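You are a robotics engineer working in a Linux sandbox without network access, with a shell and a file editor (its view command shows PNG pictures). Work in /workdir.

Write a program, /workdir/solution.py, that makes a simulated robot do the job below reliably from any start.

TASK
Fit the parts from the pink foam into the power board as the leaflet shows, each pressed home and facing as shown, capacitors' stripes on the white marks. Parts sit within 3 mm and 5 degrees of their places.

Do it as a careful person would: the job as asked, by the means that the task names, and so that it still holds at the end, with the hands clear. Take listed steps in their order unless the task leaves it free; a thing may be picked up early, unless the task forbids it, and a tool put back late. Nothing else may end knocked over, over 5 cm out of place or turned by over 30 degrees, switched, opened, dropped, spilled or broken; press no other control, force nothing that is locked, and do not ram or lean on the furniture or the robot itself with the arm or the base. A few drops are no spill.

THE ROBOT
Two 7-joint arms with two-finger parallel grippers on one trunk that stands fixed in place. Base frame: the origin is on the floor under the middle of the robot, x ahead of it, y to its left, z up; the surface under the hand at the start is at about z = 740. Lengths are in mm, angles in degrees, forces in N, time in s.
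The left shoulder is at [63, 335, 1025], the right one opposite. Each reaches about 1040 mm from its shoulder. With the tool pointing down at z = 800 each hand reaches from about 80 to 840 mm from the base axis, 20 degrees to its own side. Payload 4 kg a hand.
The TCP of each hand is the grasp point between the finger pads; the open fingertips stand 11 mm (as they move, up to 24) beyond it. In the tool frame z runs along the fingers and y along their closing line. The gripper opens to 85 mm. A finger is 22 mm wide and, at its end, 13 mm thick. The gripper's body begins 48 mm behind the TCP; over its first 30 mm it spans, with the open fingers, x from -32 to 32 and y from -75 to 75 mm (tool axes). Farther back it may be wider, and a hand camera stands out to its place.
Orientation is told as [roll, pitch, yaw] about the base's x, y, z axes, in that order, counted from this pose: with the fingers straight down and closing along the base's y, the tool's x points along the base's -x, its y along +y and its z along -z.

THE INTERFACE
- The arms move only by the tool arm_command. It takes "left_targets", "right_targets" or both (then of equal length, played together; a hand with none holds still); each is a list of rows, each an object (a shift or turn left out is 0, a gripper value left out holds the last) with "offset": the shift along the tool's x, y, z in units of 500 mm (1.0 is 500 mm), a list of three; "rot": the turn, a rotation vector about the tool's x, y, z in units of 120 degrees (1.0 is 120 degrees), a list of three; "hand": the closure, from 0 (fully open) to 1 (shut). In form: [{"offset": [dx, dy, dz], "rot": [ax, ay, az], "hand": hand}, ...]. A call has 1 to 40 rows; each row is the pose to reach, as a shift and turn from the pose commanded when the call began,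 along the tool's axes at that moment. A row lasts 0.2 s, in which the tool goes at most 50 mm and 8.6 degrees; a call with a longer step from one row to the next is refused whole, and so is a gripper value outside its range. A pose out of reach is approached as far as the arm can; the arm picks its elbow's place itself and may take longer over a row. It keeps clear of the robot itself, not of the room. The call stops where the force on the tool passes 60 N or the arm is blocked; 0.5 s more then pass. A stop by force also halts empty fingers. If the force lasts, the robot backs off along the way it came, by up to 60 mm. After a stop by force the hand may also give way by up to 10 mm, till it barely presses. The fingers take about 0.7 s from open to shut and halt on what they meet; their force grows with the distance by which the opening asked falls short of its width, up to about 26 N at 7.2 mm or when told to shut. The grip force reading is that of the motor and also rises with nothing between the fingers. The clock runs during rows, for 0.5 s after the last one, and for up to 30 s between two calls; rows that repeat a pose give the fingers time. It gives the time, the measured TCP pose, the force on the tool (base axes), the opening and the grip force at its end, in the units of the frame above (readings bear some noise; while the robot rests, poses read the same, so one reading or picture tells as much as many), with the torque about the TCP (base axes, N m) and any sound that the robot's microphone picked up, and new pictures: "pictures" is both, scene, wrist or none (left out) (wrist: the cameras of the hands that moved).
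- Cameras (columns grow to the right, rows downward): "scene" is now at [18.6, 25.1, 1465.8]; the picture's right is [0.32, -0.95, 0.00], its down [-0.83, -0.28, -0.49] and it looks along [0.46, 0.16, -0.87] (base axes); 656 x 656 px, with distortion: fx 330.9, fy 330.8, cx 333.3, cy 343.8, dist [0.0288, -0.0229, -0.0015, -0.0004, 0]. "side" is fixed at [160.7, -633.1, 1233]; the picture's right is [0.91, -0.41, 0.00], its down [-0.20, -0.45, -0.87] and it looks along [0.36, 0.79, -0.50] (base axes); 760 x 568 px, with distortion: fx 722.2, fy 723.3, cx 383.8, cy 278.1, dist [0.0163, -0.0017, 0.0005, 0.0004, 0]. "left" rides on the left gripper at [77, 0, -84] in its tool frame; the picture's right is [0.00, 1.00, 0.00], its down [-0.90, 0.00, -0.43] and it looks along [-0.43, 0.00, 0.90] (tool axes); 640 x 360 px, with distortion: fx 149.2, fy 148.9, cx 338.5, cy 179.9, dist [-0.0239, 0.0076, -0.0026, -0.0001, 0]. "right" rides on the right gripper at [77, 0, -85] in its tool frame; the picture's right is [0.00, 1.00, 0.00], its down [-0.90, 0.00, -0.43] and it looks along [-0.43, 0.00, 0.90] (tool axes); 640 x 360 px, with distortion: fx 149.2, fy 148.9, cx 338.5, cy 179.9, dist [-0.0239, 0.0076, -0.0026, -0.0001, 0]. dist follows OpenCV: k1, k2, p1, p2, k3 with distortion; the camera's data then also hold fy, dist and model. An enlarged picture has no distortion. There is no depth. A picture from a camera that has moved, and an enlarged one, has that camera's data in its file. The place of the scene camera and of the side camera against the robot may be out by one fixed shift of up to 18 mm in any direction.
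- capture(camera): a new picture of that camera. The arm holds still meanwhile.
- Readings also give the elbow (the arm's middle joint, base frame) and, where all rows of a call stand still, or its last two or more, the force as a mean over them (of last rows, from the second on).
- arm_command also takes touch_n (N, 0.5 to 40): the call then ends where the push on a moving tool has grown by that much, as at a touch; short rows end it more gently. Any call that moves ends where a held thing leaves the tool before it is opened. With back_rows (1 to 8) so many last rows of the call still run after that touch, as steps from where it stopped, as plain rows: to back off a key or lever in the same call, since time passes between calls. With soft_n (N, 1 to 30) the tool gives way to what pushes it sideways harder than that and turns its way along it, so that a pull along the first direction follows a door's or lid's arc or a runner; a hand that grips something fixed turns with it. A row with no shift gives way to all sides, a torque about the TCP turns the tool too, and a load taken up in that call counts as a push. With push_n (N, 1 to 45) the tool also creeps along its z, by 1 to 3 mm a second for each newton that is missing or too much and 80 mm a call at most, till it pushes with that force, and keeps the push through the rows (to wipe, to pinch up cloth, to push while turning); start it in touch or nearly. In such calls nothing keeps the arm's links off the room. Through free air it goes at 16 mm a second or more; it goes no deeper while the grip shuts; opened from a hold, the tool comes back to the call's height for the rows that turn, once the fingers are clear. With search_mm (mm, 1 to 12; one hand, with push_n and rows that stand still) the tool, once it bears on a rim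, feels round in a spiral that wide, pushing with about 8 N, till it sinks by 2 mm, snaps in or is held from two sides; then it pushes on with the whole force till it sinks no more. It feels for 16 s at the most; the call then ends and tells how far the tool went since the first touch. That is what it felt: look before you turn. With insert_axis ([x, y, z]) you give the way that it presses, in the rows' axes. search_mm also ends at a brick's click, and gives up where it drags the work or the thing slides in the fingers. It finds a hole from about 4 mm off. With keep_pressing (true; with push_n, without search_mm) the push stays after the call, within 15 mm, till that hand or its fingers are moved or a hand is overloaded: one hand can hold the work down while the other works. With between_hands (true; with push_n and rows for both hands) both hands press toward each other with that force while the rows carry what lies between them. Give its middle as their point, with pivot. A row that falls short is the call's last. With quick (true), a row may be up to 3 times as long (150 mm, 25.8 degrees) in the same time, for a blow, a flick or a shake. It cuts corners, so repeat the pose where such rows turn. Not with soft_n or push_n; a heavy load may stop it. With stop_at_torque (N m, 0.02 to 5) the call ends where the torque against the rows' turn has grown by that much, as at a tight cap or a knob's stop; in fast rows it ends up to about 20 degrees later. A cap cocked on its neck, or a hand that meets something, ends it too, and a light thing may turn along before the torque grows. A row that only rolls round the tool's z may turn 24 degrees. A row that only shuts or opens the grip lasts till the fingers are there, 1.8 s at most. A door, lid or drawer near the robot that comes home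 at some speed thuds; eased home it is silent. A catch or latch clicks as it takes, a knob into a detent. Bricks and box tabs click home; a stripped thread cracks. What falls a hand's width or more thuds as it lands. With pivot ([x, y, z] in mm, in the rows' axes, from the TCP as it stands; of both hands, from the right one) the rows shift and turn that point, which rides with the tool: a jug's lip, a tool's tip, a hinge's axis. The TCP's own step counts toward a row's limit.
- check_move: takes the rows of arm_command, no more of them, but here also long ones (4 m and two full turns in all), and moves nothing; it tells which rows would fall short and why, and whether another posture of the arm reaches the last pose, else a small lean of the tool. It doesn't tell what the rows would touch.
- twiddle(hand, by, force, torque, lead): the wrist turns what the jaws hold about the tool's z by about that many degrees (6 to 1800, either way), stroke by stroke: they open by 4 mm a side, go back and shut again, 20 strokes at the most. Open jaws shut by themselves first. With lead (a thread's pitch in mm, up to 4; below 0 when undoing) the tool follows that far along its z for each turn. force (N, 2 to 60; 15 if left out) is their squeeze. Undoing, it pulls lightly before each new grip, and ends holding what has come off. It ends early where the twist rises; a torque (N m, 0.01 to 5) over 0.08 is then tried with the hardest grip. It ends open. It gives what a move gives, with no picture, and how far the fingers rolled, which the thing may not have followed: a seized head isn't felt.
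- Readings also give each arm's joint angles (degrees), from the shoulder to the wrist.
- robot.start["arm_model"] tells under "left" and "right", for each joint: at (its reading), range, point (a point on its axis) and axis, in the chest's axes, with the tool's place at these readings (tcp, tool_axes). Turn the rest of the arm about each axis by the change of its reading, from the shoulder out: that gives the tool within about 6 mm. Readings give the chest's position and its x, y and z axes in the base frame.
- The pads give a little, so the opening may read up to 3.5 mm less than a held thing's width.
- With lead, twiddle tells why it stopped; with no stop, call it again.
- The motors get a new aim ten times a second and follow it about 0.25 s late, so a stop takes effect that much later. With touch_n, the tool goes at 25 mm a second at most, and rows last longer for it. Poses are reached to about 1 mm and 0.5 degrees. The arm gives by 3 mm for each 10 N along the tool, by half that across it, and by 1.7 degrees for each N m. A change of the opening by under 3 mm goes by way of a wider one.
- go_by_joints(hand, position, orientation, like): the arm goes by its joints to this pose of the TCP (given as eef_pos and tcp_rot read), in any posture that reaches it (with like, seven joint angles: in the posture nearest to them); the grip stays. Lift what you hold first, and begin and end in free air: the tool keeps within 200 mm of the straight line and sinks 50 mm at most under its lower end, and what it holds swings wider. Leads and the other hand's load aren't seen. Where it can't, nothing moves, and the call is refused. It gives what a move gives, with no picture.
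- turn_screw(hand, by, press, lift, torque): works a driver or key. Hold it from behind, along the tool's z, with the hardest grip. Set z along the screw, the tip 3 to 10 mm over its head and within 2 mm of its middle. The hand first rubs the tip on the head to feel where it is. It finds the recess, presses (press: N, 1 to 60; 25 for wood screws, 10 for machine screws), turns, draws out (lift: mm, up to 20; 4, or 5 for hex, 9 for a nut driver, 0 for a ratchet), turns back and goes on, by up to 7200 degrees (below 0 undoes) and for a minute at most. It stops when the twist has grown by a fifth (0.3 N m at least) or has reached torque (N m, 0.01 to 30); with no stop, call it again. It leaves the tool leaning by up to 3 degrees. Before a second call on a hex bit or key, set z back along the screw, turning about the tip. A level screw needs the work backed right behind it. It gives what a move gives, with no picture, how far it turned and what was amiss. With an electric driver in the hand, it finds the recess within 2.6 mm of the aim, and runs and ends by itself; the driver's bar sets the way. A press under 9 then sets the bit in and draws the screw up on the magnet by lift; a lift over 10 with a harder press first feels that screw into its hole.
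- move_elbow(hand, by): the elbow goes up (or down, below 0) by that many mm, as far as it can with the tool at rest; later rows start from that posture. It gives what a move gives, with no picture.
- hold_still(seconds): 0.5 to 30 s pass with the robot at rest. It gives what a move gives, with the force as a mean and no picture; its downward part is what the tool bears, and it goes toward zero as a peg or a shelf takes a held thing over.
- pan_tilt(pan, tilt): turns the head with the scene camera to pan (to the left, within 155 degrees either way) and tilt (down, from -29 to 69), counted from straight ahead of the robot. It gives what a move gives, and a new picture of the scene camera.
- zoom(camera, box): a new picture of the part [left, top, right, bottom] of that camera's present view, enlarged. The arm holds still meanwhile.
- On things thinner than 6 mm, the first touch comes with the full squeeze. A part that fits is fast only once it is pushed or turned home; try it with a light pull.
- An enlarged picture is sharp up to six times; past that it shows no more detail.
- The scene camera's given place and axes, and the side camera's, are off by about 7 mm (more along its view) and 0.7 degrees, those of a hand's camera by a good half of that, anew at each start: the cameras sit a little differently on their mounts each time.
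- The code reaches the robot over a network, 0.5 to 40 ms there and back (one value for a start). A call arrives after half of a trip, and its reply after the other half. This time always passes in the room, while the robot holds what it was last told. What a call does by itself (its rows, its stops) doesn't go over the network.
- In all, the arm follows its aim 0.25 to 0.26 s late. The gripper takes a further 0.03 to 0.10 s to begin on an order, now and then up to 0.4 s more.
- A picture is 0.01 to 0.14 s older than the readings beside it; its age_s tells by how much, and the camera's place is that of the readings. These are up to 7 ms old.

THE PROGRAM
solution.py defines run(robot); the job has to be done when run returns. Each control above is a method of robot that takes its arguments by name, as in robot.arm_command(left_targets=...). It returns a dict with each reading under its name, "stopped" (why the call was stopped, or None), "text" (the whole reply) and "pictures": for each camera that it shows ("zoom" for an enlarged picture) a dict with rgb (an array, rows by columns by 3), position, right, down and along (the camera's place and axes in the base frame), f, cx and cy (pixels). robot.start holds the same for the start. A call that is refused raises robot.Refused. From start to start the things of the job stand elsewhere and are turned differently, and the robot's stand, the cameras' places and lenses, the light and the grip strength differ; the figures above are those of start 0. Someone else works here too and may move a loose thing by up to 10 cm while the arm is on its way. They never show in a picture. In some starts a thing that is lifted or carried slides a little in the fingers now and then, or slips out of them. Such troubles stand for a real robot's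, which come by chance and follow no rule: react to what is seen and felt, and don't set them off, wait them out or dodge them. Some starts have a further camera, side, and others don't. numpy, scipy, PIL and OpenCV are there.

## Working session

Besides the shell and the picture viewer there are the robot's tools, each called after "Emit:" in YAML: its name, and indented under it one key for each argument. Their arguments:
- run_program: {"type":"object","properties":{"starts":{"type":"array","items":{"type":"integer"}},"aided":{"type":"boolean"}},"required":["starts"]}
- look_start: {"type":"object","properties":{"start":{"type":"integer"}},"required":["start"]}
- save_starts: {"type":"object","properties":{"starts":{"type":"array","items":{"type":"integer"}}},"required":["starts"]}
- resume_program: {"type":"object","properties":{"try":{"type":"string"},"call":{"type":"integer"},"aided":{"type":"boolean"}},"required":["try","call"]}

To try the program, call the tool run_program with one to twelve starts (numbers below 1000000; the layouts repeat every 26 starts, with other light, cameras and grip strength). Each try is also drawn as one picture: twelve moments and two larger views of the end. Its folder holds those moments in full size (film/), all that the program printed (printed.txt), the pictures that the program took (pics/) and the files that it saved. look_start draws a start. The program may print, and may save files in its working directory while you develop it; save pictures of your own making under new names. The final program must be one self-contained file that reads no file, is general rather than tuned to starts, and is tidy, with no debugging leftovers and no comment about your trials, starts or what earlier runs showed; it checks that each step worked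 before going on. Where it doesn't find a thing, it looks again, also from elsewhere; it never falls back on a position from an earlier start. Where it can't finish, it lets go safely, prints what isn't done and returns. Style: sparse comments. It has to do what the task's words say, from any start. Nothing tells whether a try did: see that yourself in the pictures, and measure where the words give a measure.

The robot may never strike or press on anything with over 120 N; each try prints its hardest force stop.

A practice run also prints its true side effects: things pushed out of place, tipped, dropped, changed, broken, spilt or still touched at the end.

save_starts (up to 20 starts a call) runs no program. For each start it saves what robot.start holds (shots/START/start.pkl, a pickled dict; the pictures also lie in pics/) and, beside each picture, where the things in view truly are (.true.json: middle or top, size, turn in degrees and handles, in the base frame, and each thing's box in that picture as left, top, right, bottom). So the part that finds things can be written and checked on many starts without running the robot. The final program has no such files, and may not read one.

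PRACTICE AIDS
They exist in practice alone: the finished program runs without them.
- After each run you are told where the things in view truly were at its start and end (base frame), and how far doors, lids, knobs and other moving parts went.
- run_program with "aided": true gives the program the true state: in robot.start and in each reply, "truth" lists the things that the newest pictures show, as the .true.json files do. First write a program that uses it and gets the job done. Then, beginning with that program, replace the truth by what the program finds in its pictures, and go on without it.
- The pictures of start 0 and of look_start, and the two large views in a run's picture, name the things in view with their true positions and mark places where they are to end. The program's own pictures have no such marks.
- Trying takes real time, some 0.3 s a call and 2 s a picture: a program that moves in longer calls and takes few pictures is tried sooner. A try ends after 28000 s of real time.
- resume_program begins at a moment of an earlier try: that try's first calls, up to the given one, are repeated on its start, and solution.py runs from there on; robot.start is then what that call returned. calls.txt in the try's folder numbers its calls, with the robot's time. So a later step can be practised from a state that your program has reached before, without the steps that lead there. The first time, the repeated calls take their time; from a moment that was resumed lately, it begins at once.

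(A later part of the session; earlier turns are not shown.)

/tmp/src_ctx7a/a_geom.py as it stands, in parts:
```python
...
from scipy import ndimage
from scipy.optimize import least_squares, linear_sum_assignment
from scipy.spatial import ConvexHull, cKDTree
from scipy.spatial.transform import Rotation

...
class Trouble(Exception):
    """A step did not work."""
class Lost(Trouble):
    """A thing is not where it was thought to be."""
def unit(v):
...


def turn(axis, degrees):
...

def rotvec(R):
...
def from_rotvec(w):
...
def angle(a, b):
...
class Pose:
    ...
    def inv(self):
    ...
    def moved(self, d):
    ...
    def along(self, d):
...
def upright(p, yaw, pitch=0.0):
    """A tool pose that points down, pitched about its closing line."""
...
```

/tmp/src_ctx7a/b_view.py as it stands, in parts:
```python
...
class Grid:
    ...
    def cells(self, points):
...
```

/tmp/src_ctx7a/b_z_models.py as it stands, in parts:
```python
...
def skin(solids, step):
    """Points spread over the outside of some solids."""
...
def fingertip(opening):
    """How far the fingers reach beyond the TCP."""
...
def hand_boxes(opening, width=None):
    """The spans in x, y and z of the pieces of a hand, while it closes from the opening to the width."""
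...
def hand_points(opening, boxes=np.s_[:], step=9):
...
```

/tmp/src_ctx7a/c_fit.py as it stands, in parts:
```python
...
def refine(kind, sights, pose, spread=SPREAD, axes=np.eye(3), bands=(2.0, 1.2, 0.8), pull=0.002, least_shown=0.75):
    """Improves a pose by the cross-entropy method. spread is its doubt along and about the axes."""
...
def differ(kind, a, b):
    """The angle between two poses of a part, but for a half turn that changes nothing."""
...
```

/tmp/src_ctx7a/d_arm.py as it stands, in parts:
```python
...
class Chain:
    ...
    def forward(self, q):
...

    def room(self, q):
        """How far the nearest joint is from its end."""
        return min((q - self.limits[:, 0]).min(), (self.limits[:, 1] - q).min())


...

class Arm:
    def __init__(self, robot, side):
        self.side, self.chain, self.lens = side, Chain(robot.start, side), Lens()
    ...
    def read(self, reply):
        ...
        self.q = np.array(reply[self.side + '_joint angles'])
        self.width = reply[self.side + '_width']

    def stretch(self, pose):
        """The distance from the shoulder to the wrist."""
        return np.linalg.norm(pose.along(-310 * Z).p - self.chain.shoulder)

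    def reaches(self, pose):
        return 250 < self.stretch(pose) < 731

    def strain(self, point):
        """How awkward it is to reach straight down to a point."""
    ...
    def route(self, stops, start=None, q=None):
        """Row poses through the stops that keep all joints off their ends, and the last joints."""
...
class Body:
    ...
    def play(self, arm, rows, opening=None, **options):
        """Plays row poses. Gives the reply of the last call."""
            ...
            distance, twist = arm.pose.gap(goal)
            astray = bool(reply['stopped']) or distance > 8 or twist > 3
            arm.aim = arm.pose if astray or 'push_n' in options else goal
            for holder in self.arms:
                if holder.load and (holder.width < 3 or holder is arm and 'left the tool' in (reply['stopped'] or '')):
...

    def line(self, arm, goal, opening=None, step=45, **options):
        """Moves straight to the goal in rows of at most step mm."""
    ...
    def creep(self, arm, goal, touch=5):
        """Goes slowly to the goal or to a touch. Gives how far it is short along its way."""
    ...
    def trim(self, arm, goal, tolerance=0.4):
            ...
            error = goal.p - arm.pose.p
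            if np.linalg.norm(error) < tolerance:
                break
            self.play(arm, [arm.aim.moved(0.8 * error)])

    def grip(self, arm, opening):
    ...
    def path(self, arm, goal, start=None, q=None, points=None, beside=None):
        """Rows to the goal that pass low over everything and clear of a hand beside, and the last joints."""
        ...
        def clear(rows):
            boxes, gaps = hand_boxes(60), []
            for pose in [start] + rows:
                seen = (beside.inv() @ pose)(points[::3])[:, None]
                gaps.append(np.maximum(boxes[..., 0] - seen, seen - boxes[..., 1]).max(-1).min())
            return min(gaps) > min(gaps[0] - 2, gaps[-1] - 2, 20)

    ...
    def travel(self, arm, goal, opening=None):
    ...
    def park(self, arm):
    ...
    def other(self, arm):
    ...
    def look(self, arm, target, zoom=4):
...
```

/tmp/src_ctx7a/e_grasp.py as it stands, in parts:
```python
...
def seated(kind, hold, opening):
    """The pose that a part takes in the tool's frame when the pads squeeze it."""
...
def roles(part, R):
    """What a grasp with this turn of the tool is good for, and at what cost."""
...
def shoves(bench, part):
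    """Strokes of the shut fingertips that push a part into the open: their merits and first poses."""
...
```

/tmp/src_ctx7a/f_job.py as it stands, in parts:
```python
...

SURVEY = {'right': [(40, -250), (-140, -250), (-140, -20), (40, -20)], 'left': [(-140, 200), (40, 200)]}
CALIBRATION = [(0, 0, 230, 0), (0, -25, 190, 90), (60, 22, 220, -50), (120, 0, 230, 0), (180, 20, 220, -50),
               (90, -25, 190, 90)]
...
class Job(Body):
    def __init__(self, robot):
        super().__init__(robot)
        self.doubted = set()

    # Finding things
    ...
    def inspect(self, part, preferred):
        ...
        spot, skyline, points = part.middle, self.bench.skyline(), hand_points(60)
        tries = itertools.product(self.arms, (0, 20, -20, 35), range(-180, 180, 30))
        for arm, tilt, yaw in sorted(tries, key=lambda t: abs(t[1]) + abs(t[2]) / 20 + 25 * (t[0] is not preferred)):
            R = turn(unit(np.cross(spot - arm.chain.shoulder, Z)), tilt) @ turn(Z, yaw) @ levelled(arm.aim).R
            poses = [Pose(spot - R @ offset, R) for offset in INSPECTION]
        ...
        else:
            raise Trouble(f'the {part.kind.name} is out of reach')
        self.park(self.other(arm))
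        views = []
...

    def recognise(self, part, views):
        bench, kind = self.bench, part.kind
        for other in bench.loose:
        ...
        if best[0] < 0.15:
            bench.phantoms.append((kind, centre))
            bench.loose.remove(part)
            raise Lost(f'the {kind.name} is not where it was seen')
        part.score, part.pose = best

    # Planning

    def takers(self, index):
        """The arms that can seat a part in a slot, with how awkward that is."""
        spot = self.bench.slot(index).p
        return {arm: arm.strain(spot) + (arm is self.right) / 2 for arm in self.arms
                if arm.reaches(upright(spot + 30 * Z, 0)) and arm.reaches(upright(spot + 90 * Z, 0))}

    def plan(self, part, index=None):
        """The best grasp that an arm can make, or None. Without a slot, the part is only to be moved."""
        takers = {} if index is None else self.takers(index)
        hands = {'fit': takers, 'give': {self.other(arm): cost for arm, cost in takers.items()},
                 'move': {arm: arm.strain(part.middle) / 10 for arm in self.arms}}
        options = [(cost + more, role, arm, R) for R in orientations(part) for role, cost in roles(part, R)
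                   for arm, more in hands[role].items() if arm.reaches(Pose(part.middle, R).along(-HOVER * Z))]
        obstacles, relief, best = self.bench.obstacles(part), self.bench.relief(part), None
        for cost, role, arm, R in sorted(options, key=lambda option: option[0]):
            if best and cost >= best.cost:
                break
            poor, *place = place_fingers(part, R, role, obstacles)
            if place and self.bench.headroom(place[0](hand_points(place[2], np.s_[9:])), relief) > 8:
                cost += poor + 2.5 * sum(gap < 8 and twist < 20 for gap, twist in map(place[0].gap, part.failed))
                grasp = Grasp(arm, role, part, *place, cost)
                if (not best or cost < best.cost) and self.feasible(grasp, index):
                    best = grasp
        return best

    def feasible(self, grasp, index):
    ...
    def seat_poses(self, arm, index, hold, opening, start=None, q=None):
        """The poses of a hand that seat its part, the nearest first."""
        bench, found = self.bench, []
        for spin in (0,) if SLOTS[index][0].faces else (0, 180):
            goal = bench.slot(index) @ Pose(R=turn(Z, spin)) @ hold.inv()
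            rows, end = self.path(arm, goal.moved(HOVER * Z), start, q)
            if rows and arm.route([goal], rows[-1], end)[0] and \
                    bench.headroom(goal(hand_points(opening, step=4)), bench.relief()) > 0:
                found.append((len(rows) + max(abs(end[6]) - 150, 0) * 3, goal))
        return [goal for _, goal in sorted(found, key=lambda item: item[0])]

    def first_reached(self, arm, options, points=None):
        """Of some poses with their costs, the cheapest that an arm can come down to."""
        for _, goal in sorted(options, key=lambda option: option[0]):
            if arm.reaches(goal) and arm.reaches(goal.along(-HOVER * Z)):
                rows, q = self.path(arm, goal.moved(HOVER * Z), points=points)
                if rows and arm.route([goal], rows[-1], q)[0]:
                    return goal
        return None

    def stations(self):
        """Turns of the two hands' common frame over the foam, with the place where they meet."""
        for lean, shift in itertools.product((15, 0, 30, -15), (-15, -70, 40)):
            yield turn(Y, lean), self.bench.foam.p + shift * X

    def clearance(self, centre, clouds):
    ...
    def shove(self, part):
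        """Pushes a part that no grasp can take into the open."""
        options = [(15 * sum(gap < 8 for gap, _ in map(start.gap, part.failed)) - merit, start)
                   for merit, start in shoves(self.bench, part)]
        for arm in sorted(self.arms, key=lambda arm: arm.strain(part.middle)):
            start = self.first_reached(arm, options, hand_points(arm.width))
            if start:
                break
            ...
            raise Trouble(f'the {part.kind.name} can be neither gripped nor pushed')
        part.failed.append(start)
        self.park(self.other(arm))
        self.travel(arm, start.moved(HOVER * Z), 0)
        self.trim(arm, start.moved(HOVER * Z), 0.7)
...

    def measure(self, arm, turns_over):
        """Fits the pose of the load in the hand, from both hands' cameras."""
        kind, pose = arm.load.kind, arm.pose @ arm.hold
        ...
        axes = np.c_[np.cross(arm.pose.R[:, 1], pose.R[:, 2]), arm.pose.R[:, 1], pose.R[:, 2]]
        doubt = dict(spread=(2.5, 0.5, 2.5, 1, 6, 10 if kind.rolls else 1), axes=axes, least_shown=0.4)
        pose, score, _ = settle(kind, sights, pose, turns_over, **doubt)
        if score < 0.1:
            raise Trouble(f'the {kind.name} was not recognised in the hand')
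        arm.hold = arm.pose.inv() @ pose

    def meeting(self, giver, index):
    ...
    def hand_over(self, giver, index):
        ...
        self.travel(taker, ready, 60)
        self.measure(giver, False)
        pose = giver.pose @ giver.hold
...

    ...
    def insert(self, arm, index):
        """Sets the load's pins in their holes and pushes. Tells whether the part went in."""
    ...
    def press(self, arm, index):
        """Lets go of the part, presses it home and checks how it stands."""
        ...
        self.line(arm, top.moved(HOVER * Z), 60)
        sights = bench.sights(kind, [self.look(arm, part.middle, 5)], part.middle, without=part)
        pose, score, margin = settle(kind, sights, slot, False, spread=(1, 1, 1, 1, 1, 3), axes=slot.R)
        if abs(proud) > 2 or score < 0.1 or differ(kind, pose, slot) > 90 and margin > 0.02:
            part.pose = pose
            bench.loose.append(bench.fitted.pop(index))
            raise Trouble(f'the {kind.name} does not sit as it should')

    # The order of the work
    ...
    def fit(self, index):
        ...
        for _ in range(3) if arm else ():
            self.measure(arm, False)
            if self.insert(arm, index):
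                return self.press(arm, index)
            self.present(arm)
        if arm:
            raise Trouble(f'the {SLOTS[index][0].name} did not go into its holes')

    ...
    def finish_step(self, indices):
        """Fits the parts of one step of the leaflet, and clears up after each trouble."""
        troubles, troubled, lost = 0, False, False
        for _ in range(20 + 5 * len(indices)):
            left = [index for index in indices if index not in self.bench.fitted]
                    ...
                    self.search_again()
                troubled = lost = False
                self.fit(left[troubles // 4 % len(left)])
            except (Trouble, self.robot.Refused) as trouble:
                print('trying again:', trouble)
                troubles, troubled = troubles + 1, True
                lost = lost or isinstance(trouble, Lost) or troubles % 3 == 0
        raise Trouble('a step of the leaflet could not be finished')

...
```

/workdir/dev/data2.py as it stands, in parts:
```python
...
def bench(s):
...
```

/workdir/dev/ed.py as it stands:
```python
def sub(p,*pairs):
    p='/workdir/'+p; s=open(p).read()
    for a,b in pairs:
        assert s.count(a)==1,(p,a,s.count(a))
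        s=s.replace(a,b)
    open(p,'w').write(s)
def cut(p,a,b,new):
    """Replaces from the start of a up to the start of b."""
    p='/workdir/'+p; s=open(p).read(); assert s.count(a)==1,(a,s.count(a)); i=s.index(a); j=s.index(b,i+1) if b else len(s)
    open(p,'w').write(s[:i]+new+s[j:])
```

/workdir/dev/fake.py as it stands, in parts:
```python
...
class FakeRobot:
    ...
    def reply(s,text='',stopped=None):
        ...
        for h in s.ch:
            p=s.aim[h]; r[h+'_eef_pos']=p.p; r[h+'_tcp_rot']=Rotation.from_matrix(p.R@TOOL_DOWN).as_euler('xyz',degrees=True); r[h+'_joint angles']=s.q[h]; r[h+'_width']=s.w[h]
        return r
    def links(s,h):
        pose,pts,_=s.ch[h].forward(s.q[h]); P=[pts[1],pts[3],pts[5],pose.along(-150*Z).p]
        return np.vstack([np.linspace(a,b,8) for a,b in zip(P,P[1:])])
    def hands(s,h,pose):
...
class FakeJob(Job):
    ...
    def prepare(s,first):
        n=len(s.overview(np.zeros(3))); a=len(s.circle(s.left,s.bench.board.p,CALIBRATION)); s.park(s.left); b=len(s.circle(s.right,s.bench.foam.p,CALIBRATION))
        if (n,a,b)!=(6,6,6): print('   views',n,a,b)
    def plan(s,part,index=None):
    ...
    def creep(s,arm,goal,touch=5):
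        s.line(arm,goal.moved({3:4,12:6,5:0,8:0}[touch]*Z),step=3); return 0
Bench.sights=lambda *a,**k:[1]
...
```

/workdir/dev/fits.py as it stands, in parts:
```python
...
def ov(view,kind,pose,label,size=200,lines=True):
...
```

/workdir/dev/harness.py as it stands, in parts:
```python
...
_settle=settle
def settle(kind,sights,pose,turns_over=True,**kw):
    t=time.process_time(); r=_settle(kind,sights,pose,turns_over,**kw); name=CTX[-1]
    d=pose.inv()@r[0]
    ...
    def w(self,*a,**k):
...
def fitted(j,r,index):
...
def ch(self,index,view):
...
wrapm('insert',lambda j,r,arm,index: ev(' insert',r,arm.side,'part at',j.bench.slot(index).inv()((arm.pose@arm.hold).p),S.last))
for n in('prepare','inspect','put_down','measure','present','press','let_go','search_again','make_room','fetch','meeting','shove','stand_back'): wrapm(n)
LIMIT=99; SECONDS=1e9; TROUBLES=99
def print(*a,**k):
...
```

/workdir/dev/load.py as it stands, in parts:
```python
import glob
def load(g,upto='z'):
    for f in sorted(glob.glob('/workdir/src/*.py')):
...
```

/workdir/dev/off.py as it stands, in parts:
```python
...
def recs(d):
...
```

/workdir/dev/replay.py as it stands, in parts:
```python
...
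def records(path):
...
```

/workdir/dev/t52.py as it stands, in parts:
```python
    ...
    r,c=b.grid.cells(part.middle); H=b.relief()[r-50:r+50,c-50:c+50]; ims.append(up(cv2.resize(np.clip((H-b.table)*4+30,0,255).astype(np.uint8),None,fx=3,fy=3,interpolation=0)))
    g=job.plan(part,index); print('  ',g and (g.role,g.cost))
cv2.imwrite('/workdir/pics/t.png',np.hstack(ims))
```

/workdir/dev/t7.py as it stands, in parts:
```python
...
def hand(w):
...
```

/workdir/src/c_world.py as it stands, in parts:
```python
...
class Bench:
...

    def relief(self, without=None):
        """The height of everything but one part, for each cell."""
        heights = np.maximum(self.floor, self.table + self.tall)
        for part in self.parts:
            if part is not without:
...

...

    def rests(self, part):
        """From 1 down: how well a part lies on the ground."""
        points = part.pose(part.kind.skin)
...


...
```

View /workdir/pics/t.png

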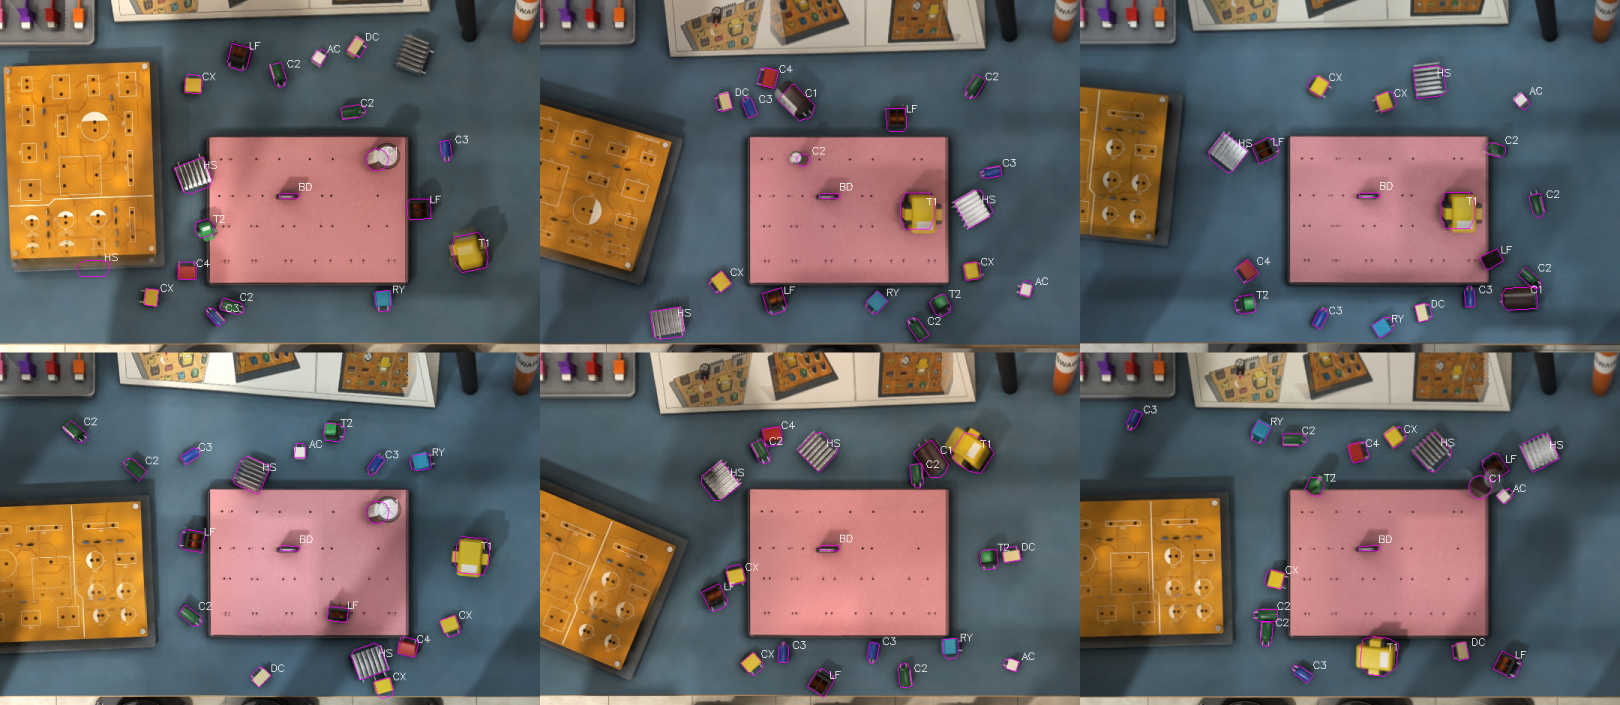

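```bash
cd /workdir/dev; cat > t54.py <<'EOF'
from data2 import *
import fits as F
b,V,T=bench(15); sv=Survey(b,V); K=KINDS['HS']
sv.find_parts(); b.loose=[p for p in b.loose if not(p.kind is K and p.score<0.16)]
low=sv.carve([3,30,45,60,90]); op=sv.openness(low,K); clear=[sv.unexplained(v) for v in V]
B=list(sv.blots(K,clear,op))[:8]
for s,st in B: print(s,'%.3f'%st,'open %.2f'%op[b.grid.cells(s)])
spot=np.array([b.foam.p[0]+208,b.foam.p[1]-142,749.]); print(spot,op[b.grid.cells(spot)])
S=b.sights(K,V,spot,10); ims=[]
for k in range(3):
    p,sc=refine(K,S,b.search(K,S,spot),bands=(2,1.4)); print(p(K.middle),sc,b.rests(Part(K,p)))
    ims+=[F.ov(s.view,K,p,'',lines=k>0) for s in S]
cv2.imwrite('/workdir/pics/t.png',np.vstack([np.hstack(ims[k:k+4]) for k in(0,4)])[...,::-1])
EOF
OMP_NUM_THREADS=1 python3 t54.py
```

```text
[393. 321. 766.] 0.267 open 1.00
[393. 252. 778.] 0.262 open 1.00
[390. 339. 778.] 0.253 open 1.00
[396. 183. 778.] 0.229 open 1.00
[687. 264. 778.] 0.228 open 0.72
[588. 252. 778.] 0.209 open 0.60
[720. -99. 778.] 0.186 open 0.61
[399. 363. 747.] 0.180 open 0.60
[ 682. -162.  749.] 1.0
[ 679.5 -159.5  750.9] 0.08778181672096252 0.9934488136361975
[ 680.8 -159.9  747.7] 0.05908014252781868 1.0
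[ 681.2 -160.9  746. ] 0.04789867624640465 1.0
```

View /workdir/pics/t.png

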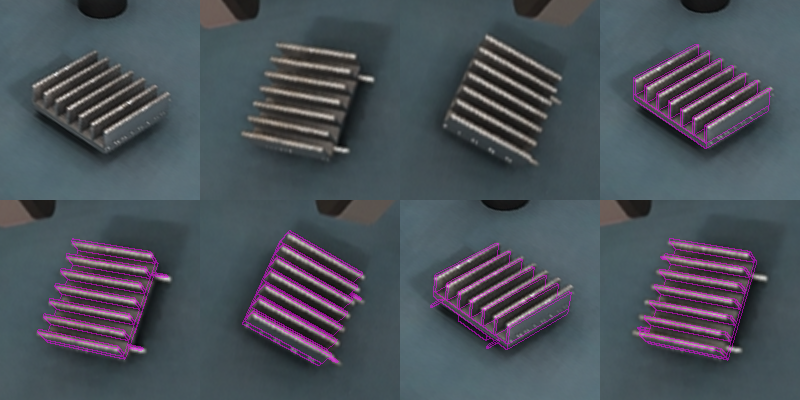

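```bash
cd /workdir; dev/lg 016_start21 284 297 210 | tail -12; echo; grep -h "creep press" runs/016_start*/events.txt | awk '{print $5}' | sort -n | tr '\n' ' '; echo; grep -h "fit press" runs/016_start*/events.txt | awk '{print $4,$6,$8}' | sort | tr '\n' ';' | cut -c1-1200
```

```text
#290 t=377.7 L3 [384.8 370.3 804.1] [-0.1 -1.7 -95.8] F[-0.4 -0.2 6.78] w10.8 q[-2 28 9 127 -13 26 -63] {'push_n': 15 'search_mm': 3} the left tool went since the first touch: [0.6 -0.2 -3.8] heard: snap stoppe
>> insert True left part at [-0.5 1. 0.2] the left tool went since the first touch: [0.6 -0.2 -3.8] heard: snap stopped in row 3 (left hand): it sank and bears again or is held from two sides; the commanded po
#291 t=378.7 L1 [384.8 370.4 804.0] [-0.1 -1.7 -95.8] F[0.28 -0.24 0.0] w17.2 q[-2 28 9 127 -13 27 -63] 
#292 t=379.4 L1 [385.3 370.6 826.4] [0.0 -1.7 -95.9] F[0.2 -0.8 -1.0] w17.2 q[-1 24 10 126 -11 31 -64] 
#293 t=380.7 L1 [384.4 369.7 821.8] [0.2 -0.1 -95.9] F[-0.7 0.0 -0.4] w0.0 q[2 25 12 127 -10 29 -66] 
#294 t=381.4 L1 [384.4 369.7 821.9] [0.2 -0.1 -95.9] F[0.11 -0.19 -0.13] w0.0 q[2 25 11 127 -10 29 -66] 
#295 t=383.2 L5 [385.1 370.4 811.7] [0.2 -0.1 -95.9] F[0.6 0.5 -0.1] w0.0 q[1 26 11 128 -11 27 -65] {'touch_n': 12} stopped in row 5 (left hand): the force on the tool changed by as much as was asked; the comma
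>> creep press short 5.4 err [0.8 0.3 5.4]
#296 t=384.6 L2 [383.3 369.9 857.2] [-0.1 -0.2 -95.9] F[0.1 -0.6 0.6] w59.7 q[3 20 14 125 -8 36 -68] 
>> fit press CX score 0.09 margin 0.15 mid [384.4 370.5 779.9] z [0.1 -0.1 10. ] d [-0.4 0. 0.8] [-0.4 0.4 2.5] cpu 0.1
>> TROUBLE in press Trouble the mains capacitor does not sit as it should
>> PRINT trying again: the mains capacitor does not sit as it should

4.6 4.6 4.7 4.9 4.9 4.9 5.0 5.1 5.1 5.2 5.2 5.2 5.2 5.2 5.3 5.3 5.3 5.3 5.3 5.3 5.3 5.3 5.4 5.4 5.4 5.4 5.4 5.4 5.4 5.4 5.4 5.4 5.4 5.5 5.5 5.5 5.5 5.5 5.5 5.5 5.6 5.6 5.6 5.6 5.6 5.6 5.6 5.6 5.7 5.7 5.7 5.7 5.7 5.7 5.7 5.7 5.8 5.9 
AC 0.38 0.39;AC 0.39 0.38;AC 0.41 0.41;AC 0.42 0.42;AC 0.42 0.45;AC 0.43 0.42;AC 0.44 0.43;AC 0.44 0.45;AC 0.48 0.50;AC 0.50 0.51;BD 0.30 0.35;BD 0.33 0.37;BD 0.39 0.40;C2 0.17 0.02;C2 0.18 0.03;C2 0.22 0.02;C3 0.17 0.00;C3 0.23 0.05;C3 0.25 0.02;C3 0.27 0.04;C3 0.29 0.02;C3 0.30 0.05;C4 0.22 0.25;C4 0.26 0.27;C4 0.28 0.32;C4 0.33 0.37;C4 0.34 0.34;C4 0.35 0.37;C4 0.35 0.38;C4 0.35 0.39;C4 0.38 0.38;C4 0.40 0.39;CX 0.09 0.15;CX 0.11 0.14;CX 0.11 0.22;CX 0.14 0.20;CX 0.24 0.28;CX 0.25 0.27;CX 0.25 0.28;CX 0.25 0.28;CX 0.26 0.30;CX 0.27 0.29;CX 0.27 0.31;CX 0.29 0.31;DC 0.29 0.26;DC 0.30 0.31;DC 0.35 0.31;DC 0.36 0.33;DC 0.37 0.35;DC 0.38 0.35;DC 0.39 0.35;DC 0.39 0.36;DC 0.43 0.42;DC 0.45 0.45;DC 0.51 0.47;RY 0.14 0.19;RY 0.27 0.31;RY 0.35 0.37;
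```

```bash
cd /workdir/dev; python3 - <<'EOF'
from ed import *
sub('src/d_arm.py',
("""    def room(self, q):
""","""    def links(self, q):
        \"\"\"Points along the arm, from the shoulder to the hand.\"\"\"
        pose, points, _ = self.forward(q)
        joints = [*points[1::2], pose.along(-200 * Z).p]
        return np.vstack([np.linspace(a, b, 7) for a, b in zip(joints, joints[1:])])

    def room(self, q):
"""),
("""class Arm:
""","""def hand_gap(points, pose):
    \"\"\"How far points are from a hand.\"\"\"
    boxes, seen = hand_boxes(60), pose.inv()(points)[:, None]
    return np.maximum(boxes[..., 0] - seen, seen - boxes[..., 1]).max(-1).min()


class Arm:
"""),
("""        self.width = reply[self.side + '_width']
""","""        self.width, self.force = reply[self.side + '_width'], np.linalg.norm(reply[self.side + '_ft_force'])

    def reckon(self, goal):
        \"\"\"The robot's own aim after a move: the goal, but never far from where the hand came to rest.\"\"\"
        beyond = lambda error, slack: error - unit(error) * min(np.linalg.norm(error), slack)
        return Pose(goal.p + beyond(self.pose.p - goal.p, 1.5), from_rotvec(beyond(rotvec(self.pose.R @ goal.R.T), 0.3)) @ goal.R)
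"""),
("""    def stretch(self, pose):
        \"\"\"The distance from the shoulder to the wrist.\"\"\"
        return np.linalg.norm(pose.along(-310 * Z).p - self.chain.shoulder)

    def reaches(self, pose):
        return 250 < self.stretch(pose) < 731
""","""    def stretch(self, pose, mirror=1):
        \"\"\"The distance of the wrist from the shoulder, or from the other one.\"\"\"
        return np.linalg.norm(pose.along(-310 * Z).p - self.chain.shoulder * (1, mirror, 1))

    def reaches(self, pose):
        return 250 < self.stretch(pose) < 731 and self.stretch(pose, -1) > 230
"""),
("""            astray = bool(reply['stopped']) or distance > 8 or twist > 3
            arm.aim = arm.pose if astray or 'push_n' in options else goal
""","""            hindered = arm.force > 15 or 'out of reach' in reply['text']
            astray = bool(reply['stopped']) or distance > (5 if hindered else 20) or twist > 5
            arm.aim = arm.pose if astray or 'push_n' in options else arm.reckon(goal)
"""),
("""            if np.linalg.norm(error) < tolerance:
                break
            self.play(arm, [arm.aim.moved(0.8 * error)])
""","""            if np.linalg.norm(error) < tolerance or arm.force > 5:
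                break
            self.play(arm, [arm.aim.moved(0.8 * error)])
        if np.linalg.norm(goal.p - arm.pose.p) > 3.5:
            raise Trouble(f'the {arm.side} hand did not get to its place')
"""),
("""            boxes, gaps = hand_boxes(60), []
            for pose in [start] + rows:
                seen = (beside.inv() @ pose)(points[::3])[:, None]
                gaps.append(np.maximum(boxes[..., 0] - seen, seen - boxes[..., 1]).max(-1).min())
""","""            gaps = [hand_gap(pose(points[::3]), beside) for pose in [start] + rows]
"""),
)
sub('src/c_world.py',
("""    def relief(self, without=None):
        \"\"\"The height of everything but one part, for each cell.\"\"\"
        heights = np.maximum(self.floor, self.table + self.tall)
""","""    def relief(self, without=None, unknown=True):
        \"\"\"The height of everything but one part, for each cell.\"\"\"
        heights = np.maximum(self.floor, self.table + unknown * self.tall)
"""),
("""    def rests(self, part):
""","""    def plugged(self, part):
        \"\"\"Whether a part's pins may stick in the foam.\"\"\"
        return part.pose.R[2, 2] > 0.75 and (np.abs(self.foam.inv()(part.pose.p)[:2]) < self.foam_size / 2 + 3).all()

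    def unsunk(self, kind, pose):
        \"\"\"A pose raised by the little that it reaches into the ground.\"\"\"
        points = pose(kind.skin[kind.skin[:, 2] > 0])
        return pose.moved(np.clip(self.floor[self.grid.cells(points)].min() - points[:, 2].min(), 0, 2) * Z)

    def rests(self, part):
"""))
sub('src/f_job.py',
("""SURVEY = {'right': [(40, -250), (-140, -250), (-140, -20), (40, -20)], 'left': [(-140, 200), (40, 200)]}
""","""SURVEY = {'right': [(40, -250), (-140, -250), (-140, -20), (40, -20)], 'left': [(40, 200), (-140, 200), (-40, 450)]}
"""),
("""        self.doubted = set()
""","""        self.doubted, self.troubles = set(), 0

    def ranked(self, options):
        \"\"\"Options by their cost. After troubles they are shuffled a little, so that a failure is not repeated.\"\"\"
        options = sorted(options, key=lambda option: option[0])
        ranks = np.arange(len(options)) + 2 * self.troubles * RANDOM.random(len(options))
        return [options[k][1:] for k in np.argsort(ranks)]
"""),
("""        tries = itertools.product(self.arms, (0, 20, -20, 35), range(-180, 180, 30))
        for arm, tilt, yaw in sorted(tries, key=lambda t: abs(t[1]) + abs(t[2]) / 20 + 25 * (t[0] is not preferred)):
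""","""        for arm, tilt, yaw in self.ranked((abs(tilt) + abs(yaw) / 20 + 25 * (arm is not preferred), arm, tilt, yaw)
                                          for arm in self.arms for tilt in (0, 20, -20, 35) for yaw in range(-180, 180, 30)):
"""),
("""            raise Trouble(f'the {part.kind.name} is out of reach')
""","""            self.forget(part, 'is out of reach')
"""),
("""    def recognise(self, part, views):
""","""    def forget(self, part, why):
        self.bench.phantoms.append((part.kind, part.middle))
        self.bench.loose.remove(part)
        raise Lost(f'the {part.kind.name} {why}')

    def recognise(self, part, views):
"""),
("""            bench.phantoms.append((kind, centre))
            bench.loose.remove(part)
            raise Lost(f'the {kind.name} is not where it was seen')
        part.score, part.pose = best
""","""            self.forget(part, 'is not where it was seen')
        part.score, part.pose = best[0], bench.unsunk(kind, best[1])
"""),
("""        options = [(cost + more, role, arm, R) for R in orientations(part) for role, cost in roles(part, R)
                   for arm, more in hands[role].items() if arm.reaches(Pose(part.middle, R).along(-HOVER * Z))]
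""","""        options = [(cost + more + 0.2 * self.troubles * RANDOM.random(), role, arm, R)
                   for R in orientations(part) for role, cost in roles(part, R)
                   for arm, more in hands[role].items() if arm.reaches(Pose(part.middle, R).along(-HOVER * Z))]
"""),
("""        \"\"\"The poses of a hand that seat its part, the nearest first.\"\"\"
""","""        \"\"\"The poses of a hand that seat its part, the best first. An upright hand has room over any slot.\"\"\"
"""),
("""            rows, end = self.path(arm, goal.moved(HOVER * Z), start, q)
            if rows and arm.route([goal], rows[-1], end)[0] and \\
                    bench.headroom(goal(hand_points(opening, step=4)), bench.relief()) > 0:
                found.append((len(rows) + max(abs(end[6]) - 150, 0) * 3, goal))
""","""            points = goal(hand_points(opening, step=4))
            if bench.headroom(points, bench.relief(unknown=angle(goal.R[:, 2], -Z) > 12)) > 0:
                rows, end = self.path(arm, goal.moved(HOVER * Z), start, q)
                if rows and arm.route([goal], rows[-1], end)[0]:
                    cramped = bench.headroom(points, bench.relief()) < 0
                    found.append((len(rows) + max(abs(end[6]) - 150, 0) * 3 + 30 * cramped, goal))
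"""),
("""        for _, goal in sorted(options, key=lambda option: option[0]):
            if arm.reaches(goal) and arm.reaches(goal.along(-HOVER * Z)):
                rows, q = self.path(arm, goal.moved(HOVER * Z), points=points)
                if rows and arm.route([goal], rows[-1], q)[0]:
                    return goal
""","""        other = self.other(arm)
        for goal, in self.ranked(options):
            if arm.reaches(goal) and arm.reaches(goal.along(-HOVER * Z)):
                rows, q = self.path(arm, goal.moved(HOVER * Z), points=points, beside=other.aim)
                if rows and arm.route([goal], rows[-1], q)[0] and \\
                        cdist(arm.chain.links(q), other.chain.links(other.q)).min() > 135:
                    return goal
"""),
("""        for lean, shift in itertools.product((15, 0, 30, -15), (-15, -70, 40)):
            yield turn(Y, lean), self.bench.foam.p + shift * X
""","""        places = itertools.product((15, 0, 30, -15), (-15, -70, 40))
        return self.ranked((k, turn(Y, lean), self.bench.foam.p + shift * X) for k, (lean, shift) in enumerate(places))
"""),
("""        bench.loose.remove(part)
        arm.load, arm.hold = part, seated(part.kind, hold, arm.width)
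        self.line(arm, arm.aim.moved(10 * Z), step=5)
        self.line(arm, arm.aim.moved((HOVER - 20) * Z))
""","""        bench.loose.remove(part)
        arm.load, arm.hold, helper = part, seated(part.kind, hold, arm.width), self.other(arm)
        helped = bench.plugged(part) and self.hold_foam(helper, part.middle)
        self.line(arm, arm.aim.moved(12 * Z), step=4 if helped else 6)
        self.line(arm, arm.aim.moved((HOVER - 22) * Z))
        if helped:
            self.line(helper, helper.aim.moved(HOVER * Z))
            self.park(helper)

    def hold_foam(self, arm, spot):
        \"\"\"Presses the foam down with shut fingers, against a pull at a spot. Tells whether that could be done.\"\"\"
        bench, picker, options = self.bench, self.other(arm).aim, []
        half, pull = bench.foam_size / 2, bench.foam.inv()(spot)[:2]
        points, relief = hand_points(0), cv2.dilate(bench.relief(), disc(4))
        for shares in itertools.product(np.linspace(-1, 1, 7), repeat=2):
            place = (half - 30) * shares
            lever = max(*(half - pull) / (half - place), *(half + pull) / (half + place))
            for side, yaw in itertools.product((0, 40, -40, 80, -80), (0, 90, -90)):
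                R = turn(Z, 90 * arm.sign + side) @ turn(Y, 40) @ upright(spot, yaw).R
                goal = Pose(bench.foam((*place, 0)), R).along(-fingertip(0) * Z)
                goal = goal.moved((bench.foam.p[2] - goal(points)[:, 2].min()) * Z)
                if lever < 3 and bench.headroom(goal(points), relief) > -0.5 and \\
                        min(hand_gap(goal(points[::3]) + rise * Z, picker) for rise in (-35, 0, 30)) > 20:
                    options.append((lever + abs(side) / 100 + abs(yaw) / 300, goal))
        goal = self.first_reached(arm, options, points)
        if goal:
            self.travel(arm, goal.moved(HOVER * Z), 0)
            self.line(arm, goal.moved(8 * Z))
            self.creep(arm, goal.moved(-6 * Z), 8)
        return bool(goal)
"""),
("""        options = [(15 * sum(gap < 8 for gap, _ in map(start.gap, part.failed)) - merit, start)
                   for merit, start in shoves(self.bench, part)]
        for arm in sorted(self.arms, key=lambda arm: arm.strain(part.middle)):
            start =""","""        options = [(15 * sum(gap < 8 for gap, _ in map(start.gap, part.failed)) - merit, start)
                   for merit, start in shoves(self.bench, part)]
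        for arm in sorted(self.arms, key=lambda arm: arm.strain(part.middle)):
            self.park(self.other(arm))
            start ="""),
("""        part.failed.append(start)
        self.park(self.other(arm))
""","""        part.failed.append(start)
"""),
("""    def measure(self, arm, turns_over):
""","""    def measure(self, arm):
"""),
("""        doubt = dict(spread=(2.5, 0.5, 2.5, 1, 6, 10 if kind.rolls else 1), axes=axes, least_shown=0.4)
        pose, score, _ = settle(kind, sights, pose, turns_over, **doubt)
        if score < 0.1:
            raise Trouble(f'the {kind.name} was not recognised in the hand')
        arm.hold = arm.pose.inv() @ pose
""","""        spread, options = np.array([2.5, 0.5, 2.5, 1, 6, 1]), dict(trust=0.03, axes=axes, least_shown=0.4)
        spread[3::2] = (2, 10) if kind.rolls else (1, 1)
        fit = settle(kind, sights, pose, False, spread=spread, **options)
        if fit[1] < 0.2:
            fit = max(fit, settle(kind, sights, pose, True, spread=2 * spread, **options), key=lambda fit: fit[1])
        if fit[1] < 0.1:
            raise Trouble(f'the {kind.name} was not recognised in the hand')
        arm.hold = arm.pose.inv() @ fit[0]
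"""),
("self.measure(giver, False)","self.measure(giver)"),
("self.measure(arm, False)","self.measure(arm)"),
("""        sights = bench.sights(kind, [self.look(arm, part.middle, 5)], part.middle, without=part)
        pose, score, margin = settle(kind, sights, slot, False, spread=(1, 1, 1, 1, 1, 3), axes=slot.R)
        if abs(proud) > 2 or score < 0.1 or differ(kind, pose, slot) > 90 and margin > 0.02:
            part.pose = pose
            bench.loose.append(bench.fitted.pop(index))
            raise Trouble(f'the {kind.name} does not sit as it should')
""","""        if abs(proud + 0.7) > 2 or kind.faces and self.faces_wrong(arm, part):
            bench.loose.append(bench.fitted.pop(index))
            raise Trouble(f'the {kind.name} does not sit as it should')

    def faces_wrong(self, arm, part):
        \"\"\"Whether two looks agree that a fitted part is turned the wrong way round.\"\"\"
        views = []
        for shift in (0, -50):
            self.line(arm, arm.aim.along(shift * X))
            views.append(self.look(arm, part.middle, 5))
            sights = self.bench.sights(part.kind, views, part.middle, without=part)
            pose, _, margin = settle(part.kind, sights, part.pose, False, 0.02, (1, 1, 1, 1, 1, 3), part.pose.R)
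            if differ(part.kind, pose, part.pose) < 90 or margin < 0.01:
                return False
        part.pose = pose
        return True
"""),
("""        troubles, troubled, lost = 0, False, False
""","""        troubled = lost = False
"""),
("""                self.fit(left[troubles // 4 % len(left)])
""","""                self.fit(left[self.troubles // 4 % len(left)])
"""),
("""                troubles, troubled = troubles + 1, True
                lost = lost or isinstance(trouble, Lost) or troubles % 3 == 0
""","""                self.troubles, troubled = self.troubles + 1, True
                lost = lost or isinstance(trouble, Lost) or self.troubles % 3 == 0
"""),
("""            if self.insert(arm, index):
                return self.press(arm, index)
""","""            if self.insert(arm, index):
                self.press(arm, index)
                self.troubles = 0
                return
"""),
)
sub('src/a_geom.py',("from scipy.spatial.transform","from scipy.spatial.distance import cdist\nfrom scipy.spatial.transform"),("least_squares, linear_sum_assignment","least_squares"))
sub('dev/harness.py',("def settle(kind,sights,pose,turns_over=True,**kw):\n","def settle(kind,sights,pose,turns_over=True,*a_,**kw):\n    kw.update(zip(('trust','spread','axes'),a_))\n"),
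("'meeting','shove','stand_back')","'meeting','shove','stand_back','hold_foam')"))
sub('dev/fake.py',("r[h+'_width']=s.w[h]","r[h+'_width']=s.w[h]; r[h+'_ft_force']=[0,0,0]"),
("        s.line(arm,goal.moved({3:4,12:6,5:0,8:0}[touch]*Z),step=3); return 0","        s.line(arm,goal.moved({3:4,12:5.4,5:0,8:6*(sys._getframe(1).f_code.co_name=='hold_foam')}[touch]*Z),step=3); return 0\n    def hold_foam(s,*a):\n        t=time.process_time(); r=Job.hold_foam(s,*a); s.story.append('HOLD%d/%.1fs'%(r,time.process_time()-t)); return r"),
("if (n,a,b)!=(6,6,6)","if (n,a,b)!=(7,6,6)"),
("        pose,pts,_=s.ch[h].forward(s.q[h]); P=[pts[1],pts[3],pts[5],pose.along(-150*Z).p]\n        return np.vstack([np.linspace(a,b,8) for a,b in zip(P,P[1:])])","        return s.ch[h].links(s.q[h])"))
EOF
grep -n "linear_sum" ../src/*.py; sed -i 's/g=job.plan(part,index); print/part.pose=b.unsunk(part.kind,part.pose); g=job.plan(part,index); print/' t52.py; OMP_NUM_THREADS=1 python3 t52.py 2>&1 | tail -12; (OMP_NUM_THREADS=1 python3 fake.py 1 2 9 10 13 15 > /tmp/a.txt 2>&1 &  OMP_NUM_THREADS=1 python3 fake.py 16 19 20 21 22 24 > /tmp/b.txt 2>&1; wait); cat /tmp/a.txt /tmp/b.txt | cut -c1-420 | head -60
```

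```text
016_start2 C4 mid [600.8 -15.1 744.5] low -0.2 table 740.1 foam 753.0 [ 0.01 -1.    0.01]
   None
016_start19 BD mid [481.8 -80.9 755.5] low -1.2 table 740.1 foam 753.4 [-0.03 -1.   -0.  ]
   ('give', np.float64(2.021983344711653))
016_start1 AC mid [ 534.4 -138.3  748.9] low -11.7 table 740.3 foam 753.4 [-1.    0.01  0.03]
   None
016_start16 CX mid [554.6  30.8 745.6] low -1.1 table 740.4 foam 753.3 [-0.04  1.   -0.06]
   ('move', np.float64(9.047644367769182))
016_start20 C1 mid [ 525.1 -291.8  773.8] low 0.3 table 740.2 foam 753.4 [ 0.01 -0.03  1.  ]
   ('move', np.float64(4.731930453760364))
== 1
   19 t 1190 cpu 44 arms gap 138 j3 -84..98 j5 -105..63 AC:mL9 AC:gR1 DC:gR2 C4:gR2 CX:mL3 CX:gR1 CX:gR1 BD:gR2 RY:gR1 C3:gR1 C3:gR2 C2:gR0 C2:gR1 C2:mL3 C2:gR0 LF:gR0 LF:gR0 T2:gR1 T1:fR2 HS:gR0 HS:gR1 C1:gR0
== 2
   19 t 1097 cpu 52 arms gap 204 j3 -90..86 j5 -93..76 AC:gR2 DC:gR2 C4:gR4 CX:gR2 CX:fL2 BD:fL0 HOLD1/1.9s RY:gR1 C3:gR2 C3:gR1 C2:gR1 C2:fL1 HOLD1/1.5s C2:gR2 LF:gR0 LF:gR2 T2:mL3 T2:gR1 T1:fL0 HOLD0/2.0s HS:gR0 HS:mR4 HS:gR0 C1:gR0
== 9
trying again: there is no place to put the blue capacitor down
trying again: there is no place to put the blue capacitor down
trying again: there is no place to put the blue capacitor down
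trying again: there is no place to put the blue capacitor down
trying again: there is no place to put the blue capacitor down
trying again: there is no place to put the blue capacitor down
trying again: there is no place to put the blue capacitor down
trying again: there is no place to put the blue capacitor down
trying again: there is no place to put the blue capacitor down
trying again: there is no place to put the blue capacitor down
trying again: there is no place to put the blue capacitor down
trying again: there is no place to put the blue capacitor down
trying again: there is no place to put the blue capacitor down
trying again: there is no place to put the blue capacitor down
trying again: there is no place to put the blue capacitor down
trying again: there is no place to put the blue capacitor down
trying again: there is no place to put the blue capacitor down
trying again: there is no place to put the blue capacitor down
trying again: there is no place to put the blue capacitor down
trying again: there is no place to put the blue capacitor down
trying again: there is no place to put the blue capacitor down
trying again: there is no place to put the blue capacitor down
trying again: there is no place to put the blue capacitor down
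trying again: there is no place to put the blue capacitor down
trying again: there is no place to put the blue capacitor down
trying again: there is no place to put the blue capacitor down
trying again: there is no place to put the blue capacitor down
trying again: there is no place to put the blue capacitor down
trying again: there is no place to put the blue capacitor down
trying again: there is no place to put the blue capacitor down
trying again: there is no place to put the blue capacitor down
trying again: there is no place to put the blue capacitor down
trying again: there is no place to put the blue capacitor down
trying again: there is no place to put the blue capacitor down
trying again: there is no place to put the blue capacitor down
trying again: there is no place to put the blue capacitor down
trying again: there is no place to put the blue capacitor down
trying again: there is no place to put the blue capacitor down
trying again: there is no place to put the blue capacitor down
trying again: there is no place to put the blue capacitor down
trying again: there is no place to put the blue capacitor down
trying again: there is no place to put the blue capacitor down
trying again: there is no place to put the blue capacitor down
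trying again: there is no place to put the blue capacitor down
trying again: there is no place to put the blue capacitor down
   stopped a step of the leaflet could not be finished
   7 t 551 cpu 34 arms gap 322 j3 -93..67 j5 -141..87 AC:NONE C2:mR4 C2:mR4 AC:gR4 DC:gR2 C4:mR3 C4:gR1 CX:fL3 CX:mR4 CX:gR1 BD:gR2 RY:mR6 RY:gR1 C3:mL7
== 10
   views 7 5 6
trying again: the board is out of reach
trying again: the board is out of reach
trying again: the board is out of reach
trying again: the board is out of reach
trying again: the board is out of reach
trying again: the board is out of reach
```

```bash
cd /workdir/dev; cat /tmp/a.txt /tmp/b.txt | uniq -c | cut -c1-330 | tail -n +8; cat > t55.py <<'EOF'
from replay import *
# closest the wrist came to the other shoulder, and the least gap between links, in real unhindered moves
for d in sorted(glob.glob('/workdir/runs/016_*')):
    start=pickle.load(open(d+'/start.pkl','rb')); r=FakeRobot(start); L,R=Arm(r,'left'),Arm(r,'right'); W=[];G=[]
    for rec in records(d+'/recs.pkl'):
        if rec['name']!='arm_command': continue
        L.read(rec); R.read(rec)
        W.append((min(L.stretch(L.pose,-1),R.stretch(R.pose,-1)),rec['n'])); G.append((cdist(L.chain.links(L.q),R.chain.links(R.q)).min(),rec['n']))
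    print(d[-8:],[(round(a),n) for a,n in sorted(W)[:3]],[(round(a),n) for a,n in sorted(G)[:3]], sorted(set(round(a) for a,n in G if a<170 and n<425))[:3])
EOF
OMP_NUM_THREADS=1 python3 t55.py
```

```text
      1    7 t 551 cpu 34 arms gap 322 j3 -93..67 j5 -141..87 AC:NONE C2:mR4 C2:mR4 AC:gR4 DC:gR2 C4:mR3 C4:gR1 CX:fL3 CX:mR4 CX:gR1 BD:gR2 RY:mR6 RY:gR1 C3:mL7
      1 == 10
      1    views 7 5 6
     33 trying again: the board is out of reach
      1    stopped a step of the leaflet could not be finished
      1    4 t 1882 cpu 77 arms gap 164 j3 -105..114 j5 -90..64 AC:gL2 DC:gR2 C4:gR3 CX:fL0
      1 == 13
      1    views 7 5 6
     23 trying again: the mains connector can be neither gripped nor pushed
      1    stopped a step of the leaflet could not be finished
      1    1 t 910 cpu 87 arms gap 283 j3 -100..96 j5 -88..80 AC:NONE SHOVE AC:NONE CX:mL4 CX:mL4 AC:NONE SHOVE AC:NONE SHOVE AC:NONE SHOVE AC:NONE SHOVE AC:NONE SHOVE AC:NONE SHOVE AC:NONE SHOVE AC:NONE SHOVE DC:gR2 AC:NONE SHOVE AC:NONE SHOVE AC:NONE SHOVE AC:NONE SHOVE AC:NONE SHOVE AC:NONE SHOVE AC:NONE SHOVE AC:NONE SHOVE A
      1 == 15
      1    FAKE: jump right [  40.88   22.12  -24.03  117.12   74.39   40.55 -110.46] [435.54  11.11 950.03]
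      1    19 t 1257 cpu 67 arms gap 139 j3 -104..76 j5 -93..114 AC:gR2 HS:mR4 DC:gR2 C4:mL6 C4:gR1 CX:mL3 CX:gR1 CX:gR1 BD:fL0 HOLD1/2.2s RY:gR1 C3:gR1 C3:mL6 C3:gR1 C2:gR1 C2:gR1 C2:gR1 LF:gR1 LF:gR1 T2:fL0 T1:fL0 HS:mL7 HS:gR1 HS:gR0 C1:fL0 HOLD1/3.5s
      1 == 16
     26 trying again: the mains capacitor can be neither gripped nor pushed
      1    stopped a step of the leaflet could not be finished
      1    4 t 1078 cpu 83 arms gap 307 j3 -82..84 j5 -72..63 AC:gR2 DC:mR6 DC:gR1 C4:mR5 C4:gR1 CX:gR2 CX:NONE LF:mL3 LF:mL3 CX:NONE SHOVE CX:NONE SHOVE CX:NONE SHOVE CX:NONE SHOVE CX:NONE SHOVE CX:NONE SHOVE CX:NONE SHOVE CX:NONE SHOVE CX:NONE SHOVE CX:NONE SHOVE CX:NONE SHOVE CX:NONE SHOVE CX:NONE SHOVE CX:NONE SHOVE CX:NONE 
      1 == 19
      1    19 t 1234 cpu 51 arms gap 198 j3 -85..76 j5 -90..64 AC:mR3 AC:gR1 DC:gR2 C4:gR1 CX:gR1 CX:gR1 BD:gR2 RY:gR1 C3:gR1 C3:mL5 C3:gR1 C2:gR3 C2:mL6 C2:gR1 C2:gR0 LF:gR3 LF:gR0 T2:mL3 T2:gR1 T1:fL1 HS:mR4 HS:gR1 HS:gR0 C1:gR0
      1 == 20
      1 trying again: there is no way to seat the rectifier
      1    19 t 1280 cpu 73 arms gap 137 j3 -83..89 j5 -109..108 AC:mR8 AC:gR1 DC:mL6 DC:gR1 C4:gR2 CX:gR3 CX:gR3 BD:gR2 BD:fL1 HOLD0/3.9s RY:gR1 C3:mL5 C3:gR2 C3:gR1 C2:gR1 C2:gR0 C2:gR1 LF:mR6 LF:mL4 LF:gR0 LF:gR0 T2:fL0 T1:fL1 HS:gR0 HS:mR4 HS:gR0 C1:fR1
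      1 == 21
      1    19 t 1252 cpu 66 arms gap 154 j3 -96..81 j5 -102..88 AC:gR2 DC:gL3 C4:mL4 C4:gR1 CX:gR2 CX:gR2 BD:fL0 HOLD1/2.1s RY:mL3 RY:gR1 C3:gR1 C3:mL4 C3:gR1 C2:gR1 C2:fR2 C2:mL6 C2:gR0 LF:fL0 LF:gR1 T2:gR1 T1:fL0 HOLD0/1.9s HS:gR0 HS:gR1 C1:gR2
      1 == 22
      1    19 t 1176 cpu 54 arms gap 202 j3 -94..68 j5 -88..75 AC:mL3 AC:gR2 DC:gR2 C4:gR2 CX:gR1 CX:fL0 BD:fL0 HOLD1/1.0s RY:gR1 C3:gR1 C3:mL3 C3:gR1 C2:gR1 C2:mR6 C2:mR6 C2:gR0 C2:gR0 LF:gR0 LF:gL1 T2:gR1 T1:fL0 HOLD0/1.7s HS:gR0 HS:gR0 C1:fR1 HOLD1/1.5s
      1 == 24
      1    FAKE: jump right [ -9.8   53.11 -44.63  68.66   9.21 101.7   47.83] [ 438.45 -187.85  949.66]
      1    19 t 1218 cpu 67 arms gap 125 j3 -85..86 j5 -122..77 AC:gR2 DC:gR2 C4:mR4 C4:gR1 CX:mR3 CX:mL4 CX:gR1 CX:gR1 BD:gR2 RY:gR1 C3:gR1 C3:gR2 C2:mL3 C2:gR2 C2:gR0 C2:gR0 LF:gR0 LF:fL0 HOLD1/2.4s T2:gR1 T1:fR1 HS:gR2 HS:gL1 C1:fR1 HOLD1/2.2s
6_start1 [(265, 209), (344, 223), (344, 224)] [(247, 209), (342, 227), (342, 226)] []
_start10 [(121, 428), (121, 429), (121, 430)] [(77, 427), (80, 428), (80, 429)] [152]
_start13 [(302, 341), (358, 89), (359, 498)] [(256, 412), (257, 414), (257, 413)] []
_start15 [(437, 54), (488, 249), (491, 48)] [(324, 218), (325, 223), (326, 219)] []
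_start16 [(252, 62), (342, 64), (388, 60)] [(196, 62), (273, 64), (289, 464)] []
_start19 [(235, 1019), (235, 1021), (235, 1020)] [(191, 1019), (191, 1021), (192, 1020)] []
6_start2 [(257, 681), (259, 585), (272, 580)] [(200, 585), (209, 579), (214, 581)] []
_start20 [(258, 293), (258, 294), (258, 292)] [(194, 288), (197, 296), (205, 291)] []
_start21 [(240, 125), (241, 126), (241, 127)] [(207, 118), (211, 130), (213, 121)] []
_start22 [(268, 421), (286, 419), (287, 418)] [(195, 421), (208, 415), (217, 416)] []
_start24 [(178, 424), (178, 425), (180, 427)] [(133, 419), (141, 429), (146, 422)] [133, 146, 147]
6_start9 [(480, 343), (496, 178), (530, 345)] [(288, 271), (321, 365), (322, 282)] []
```

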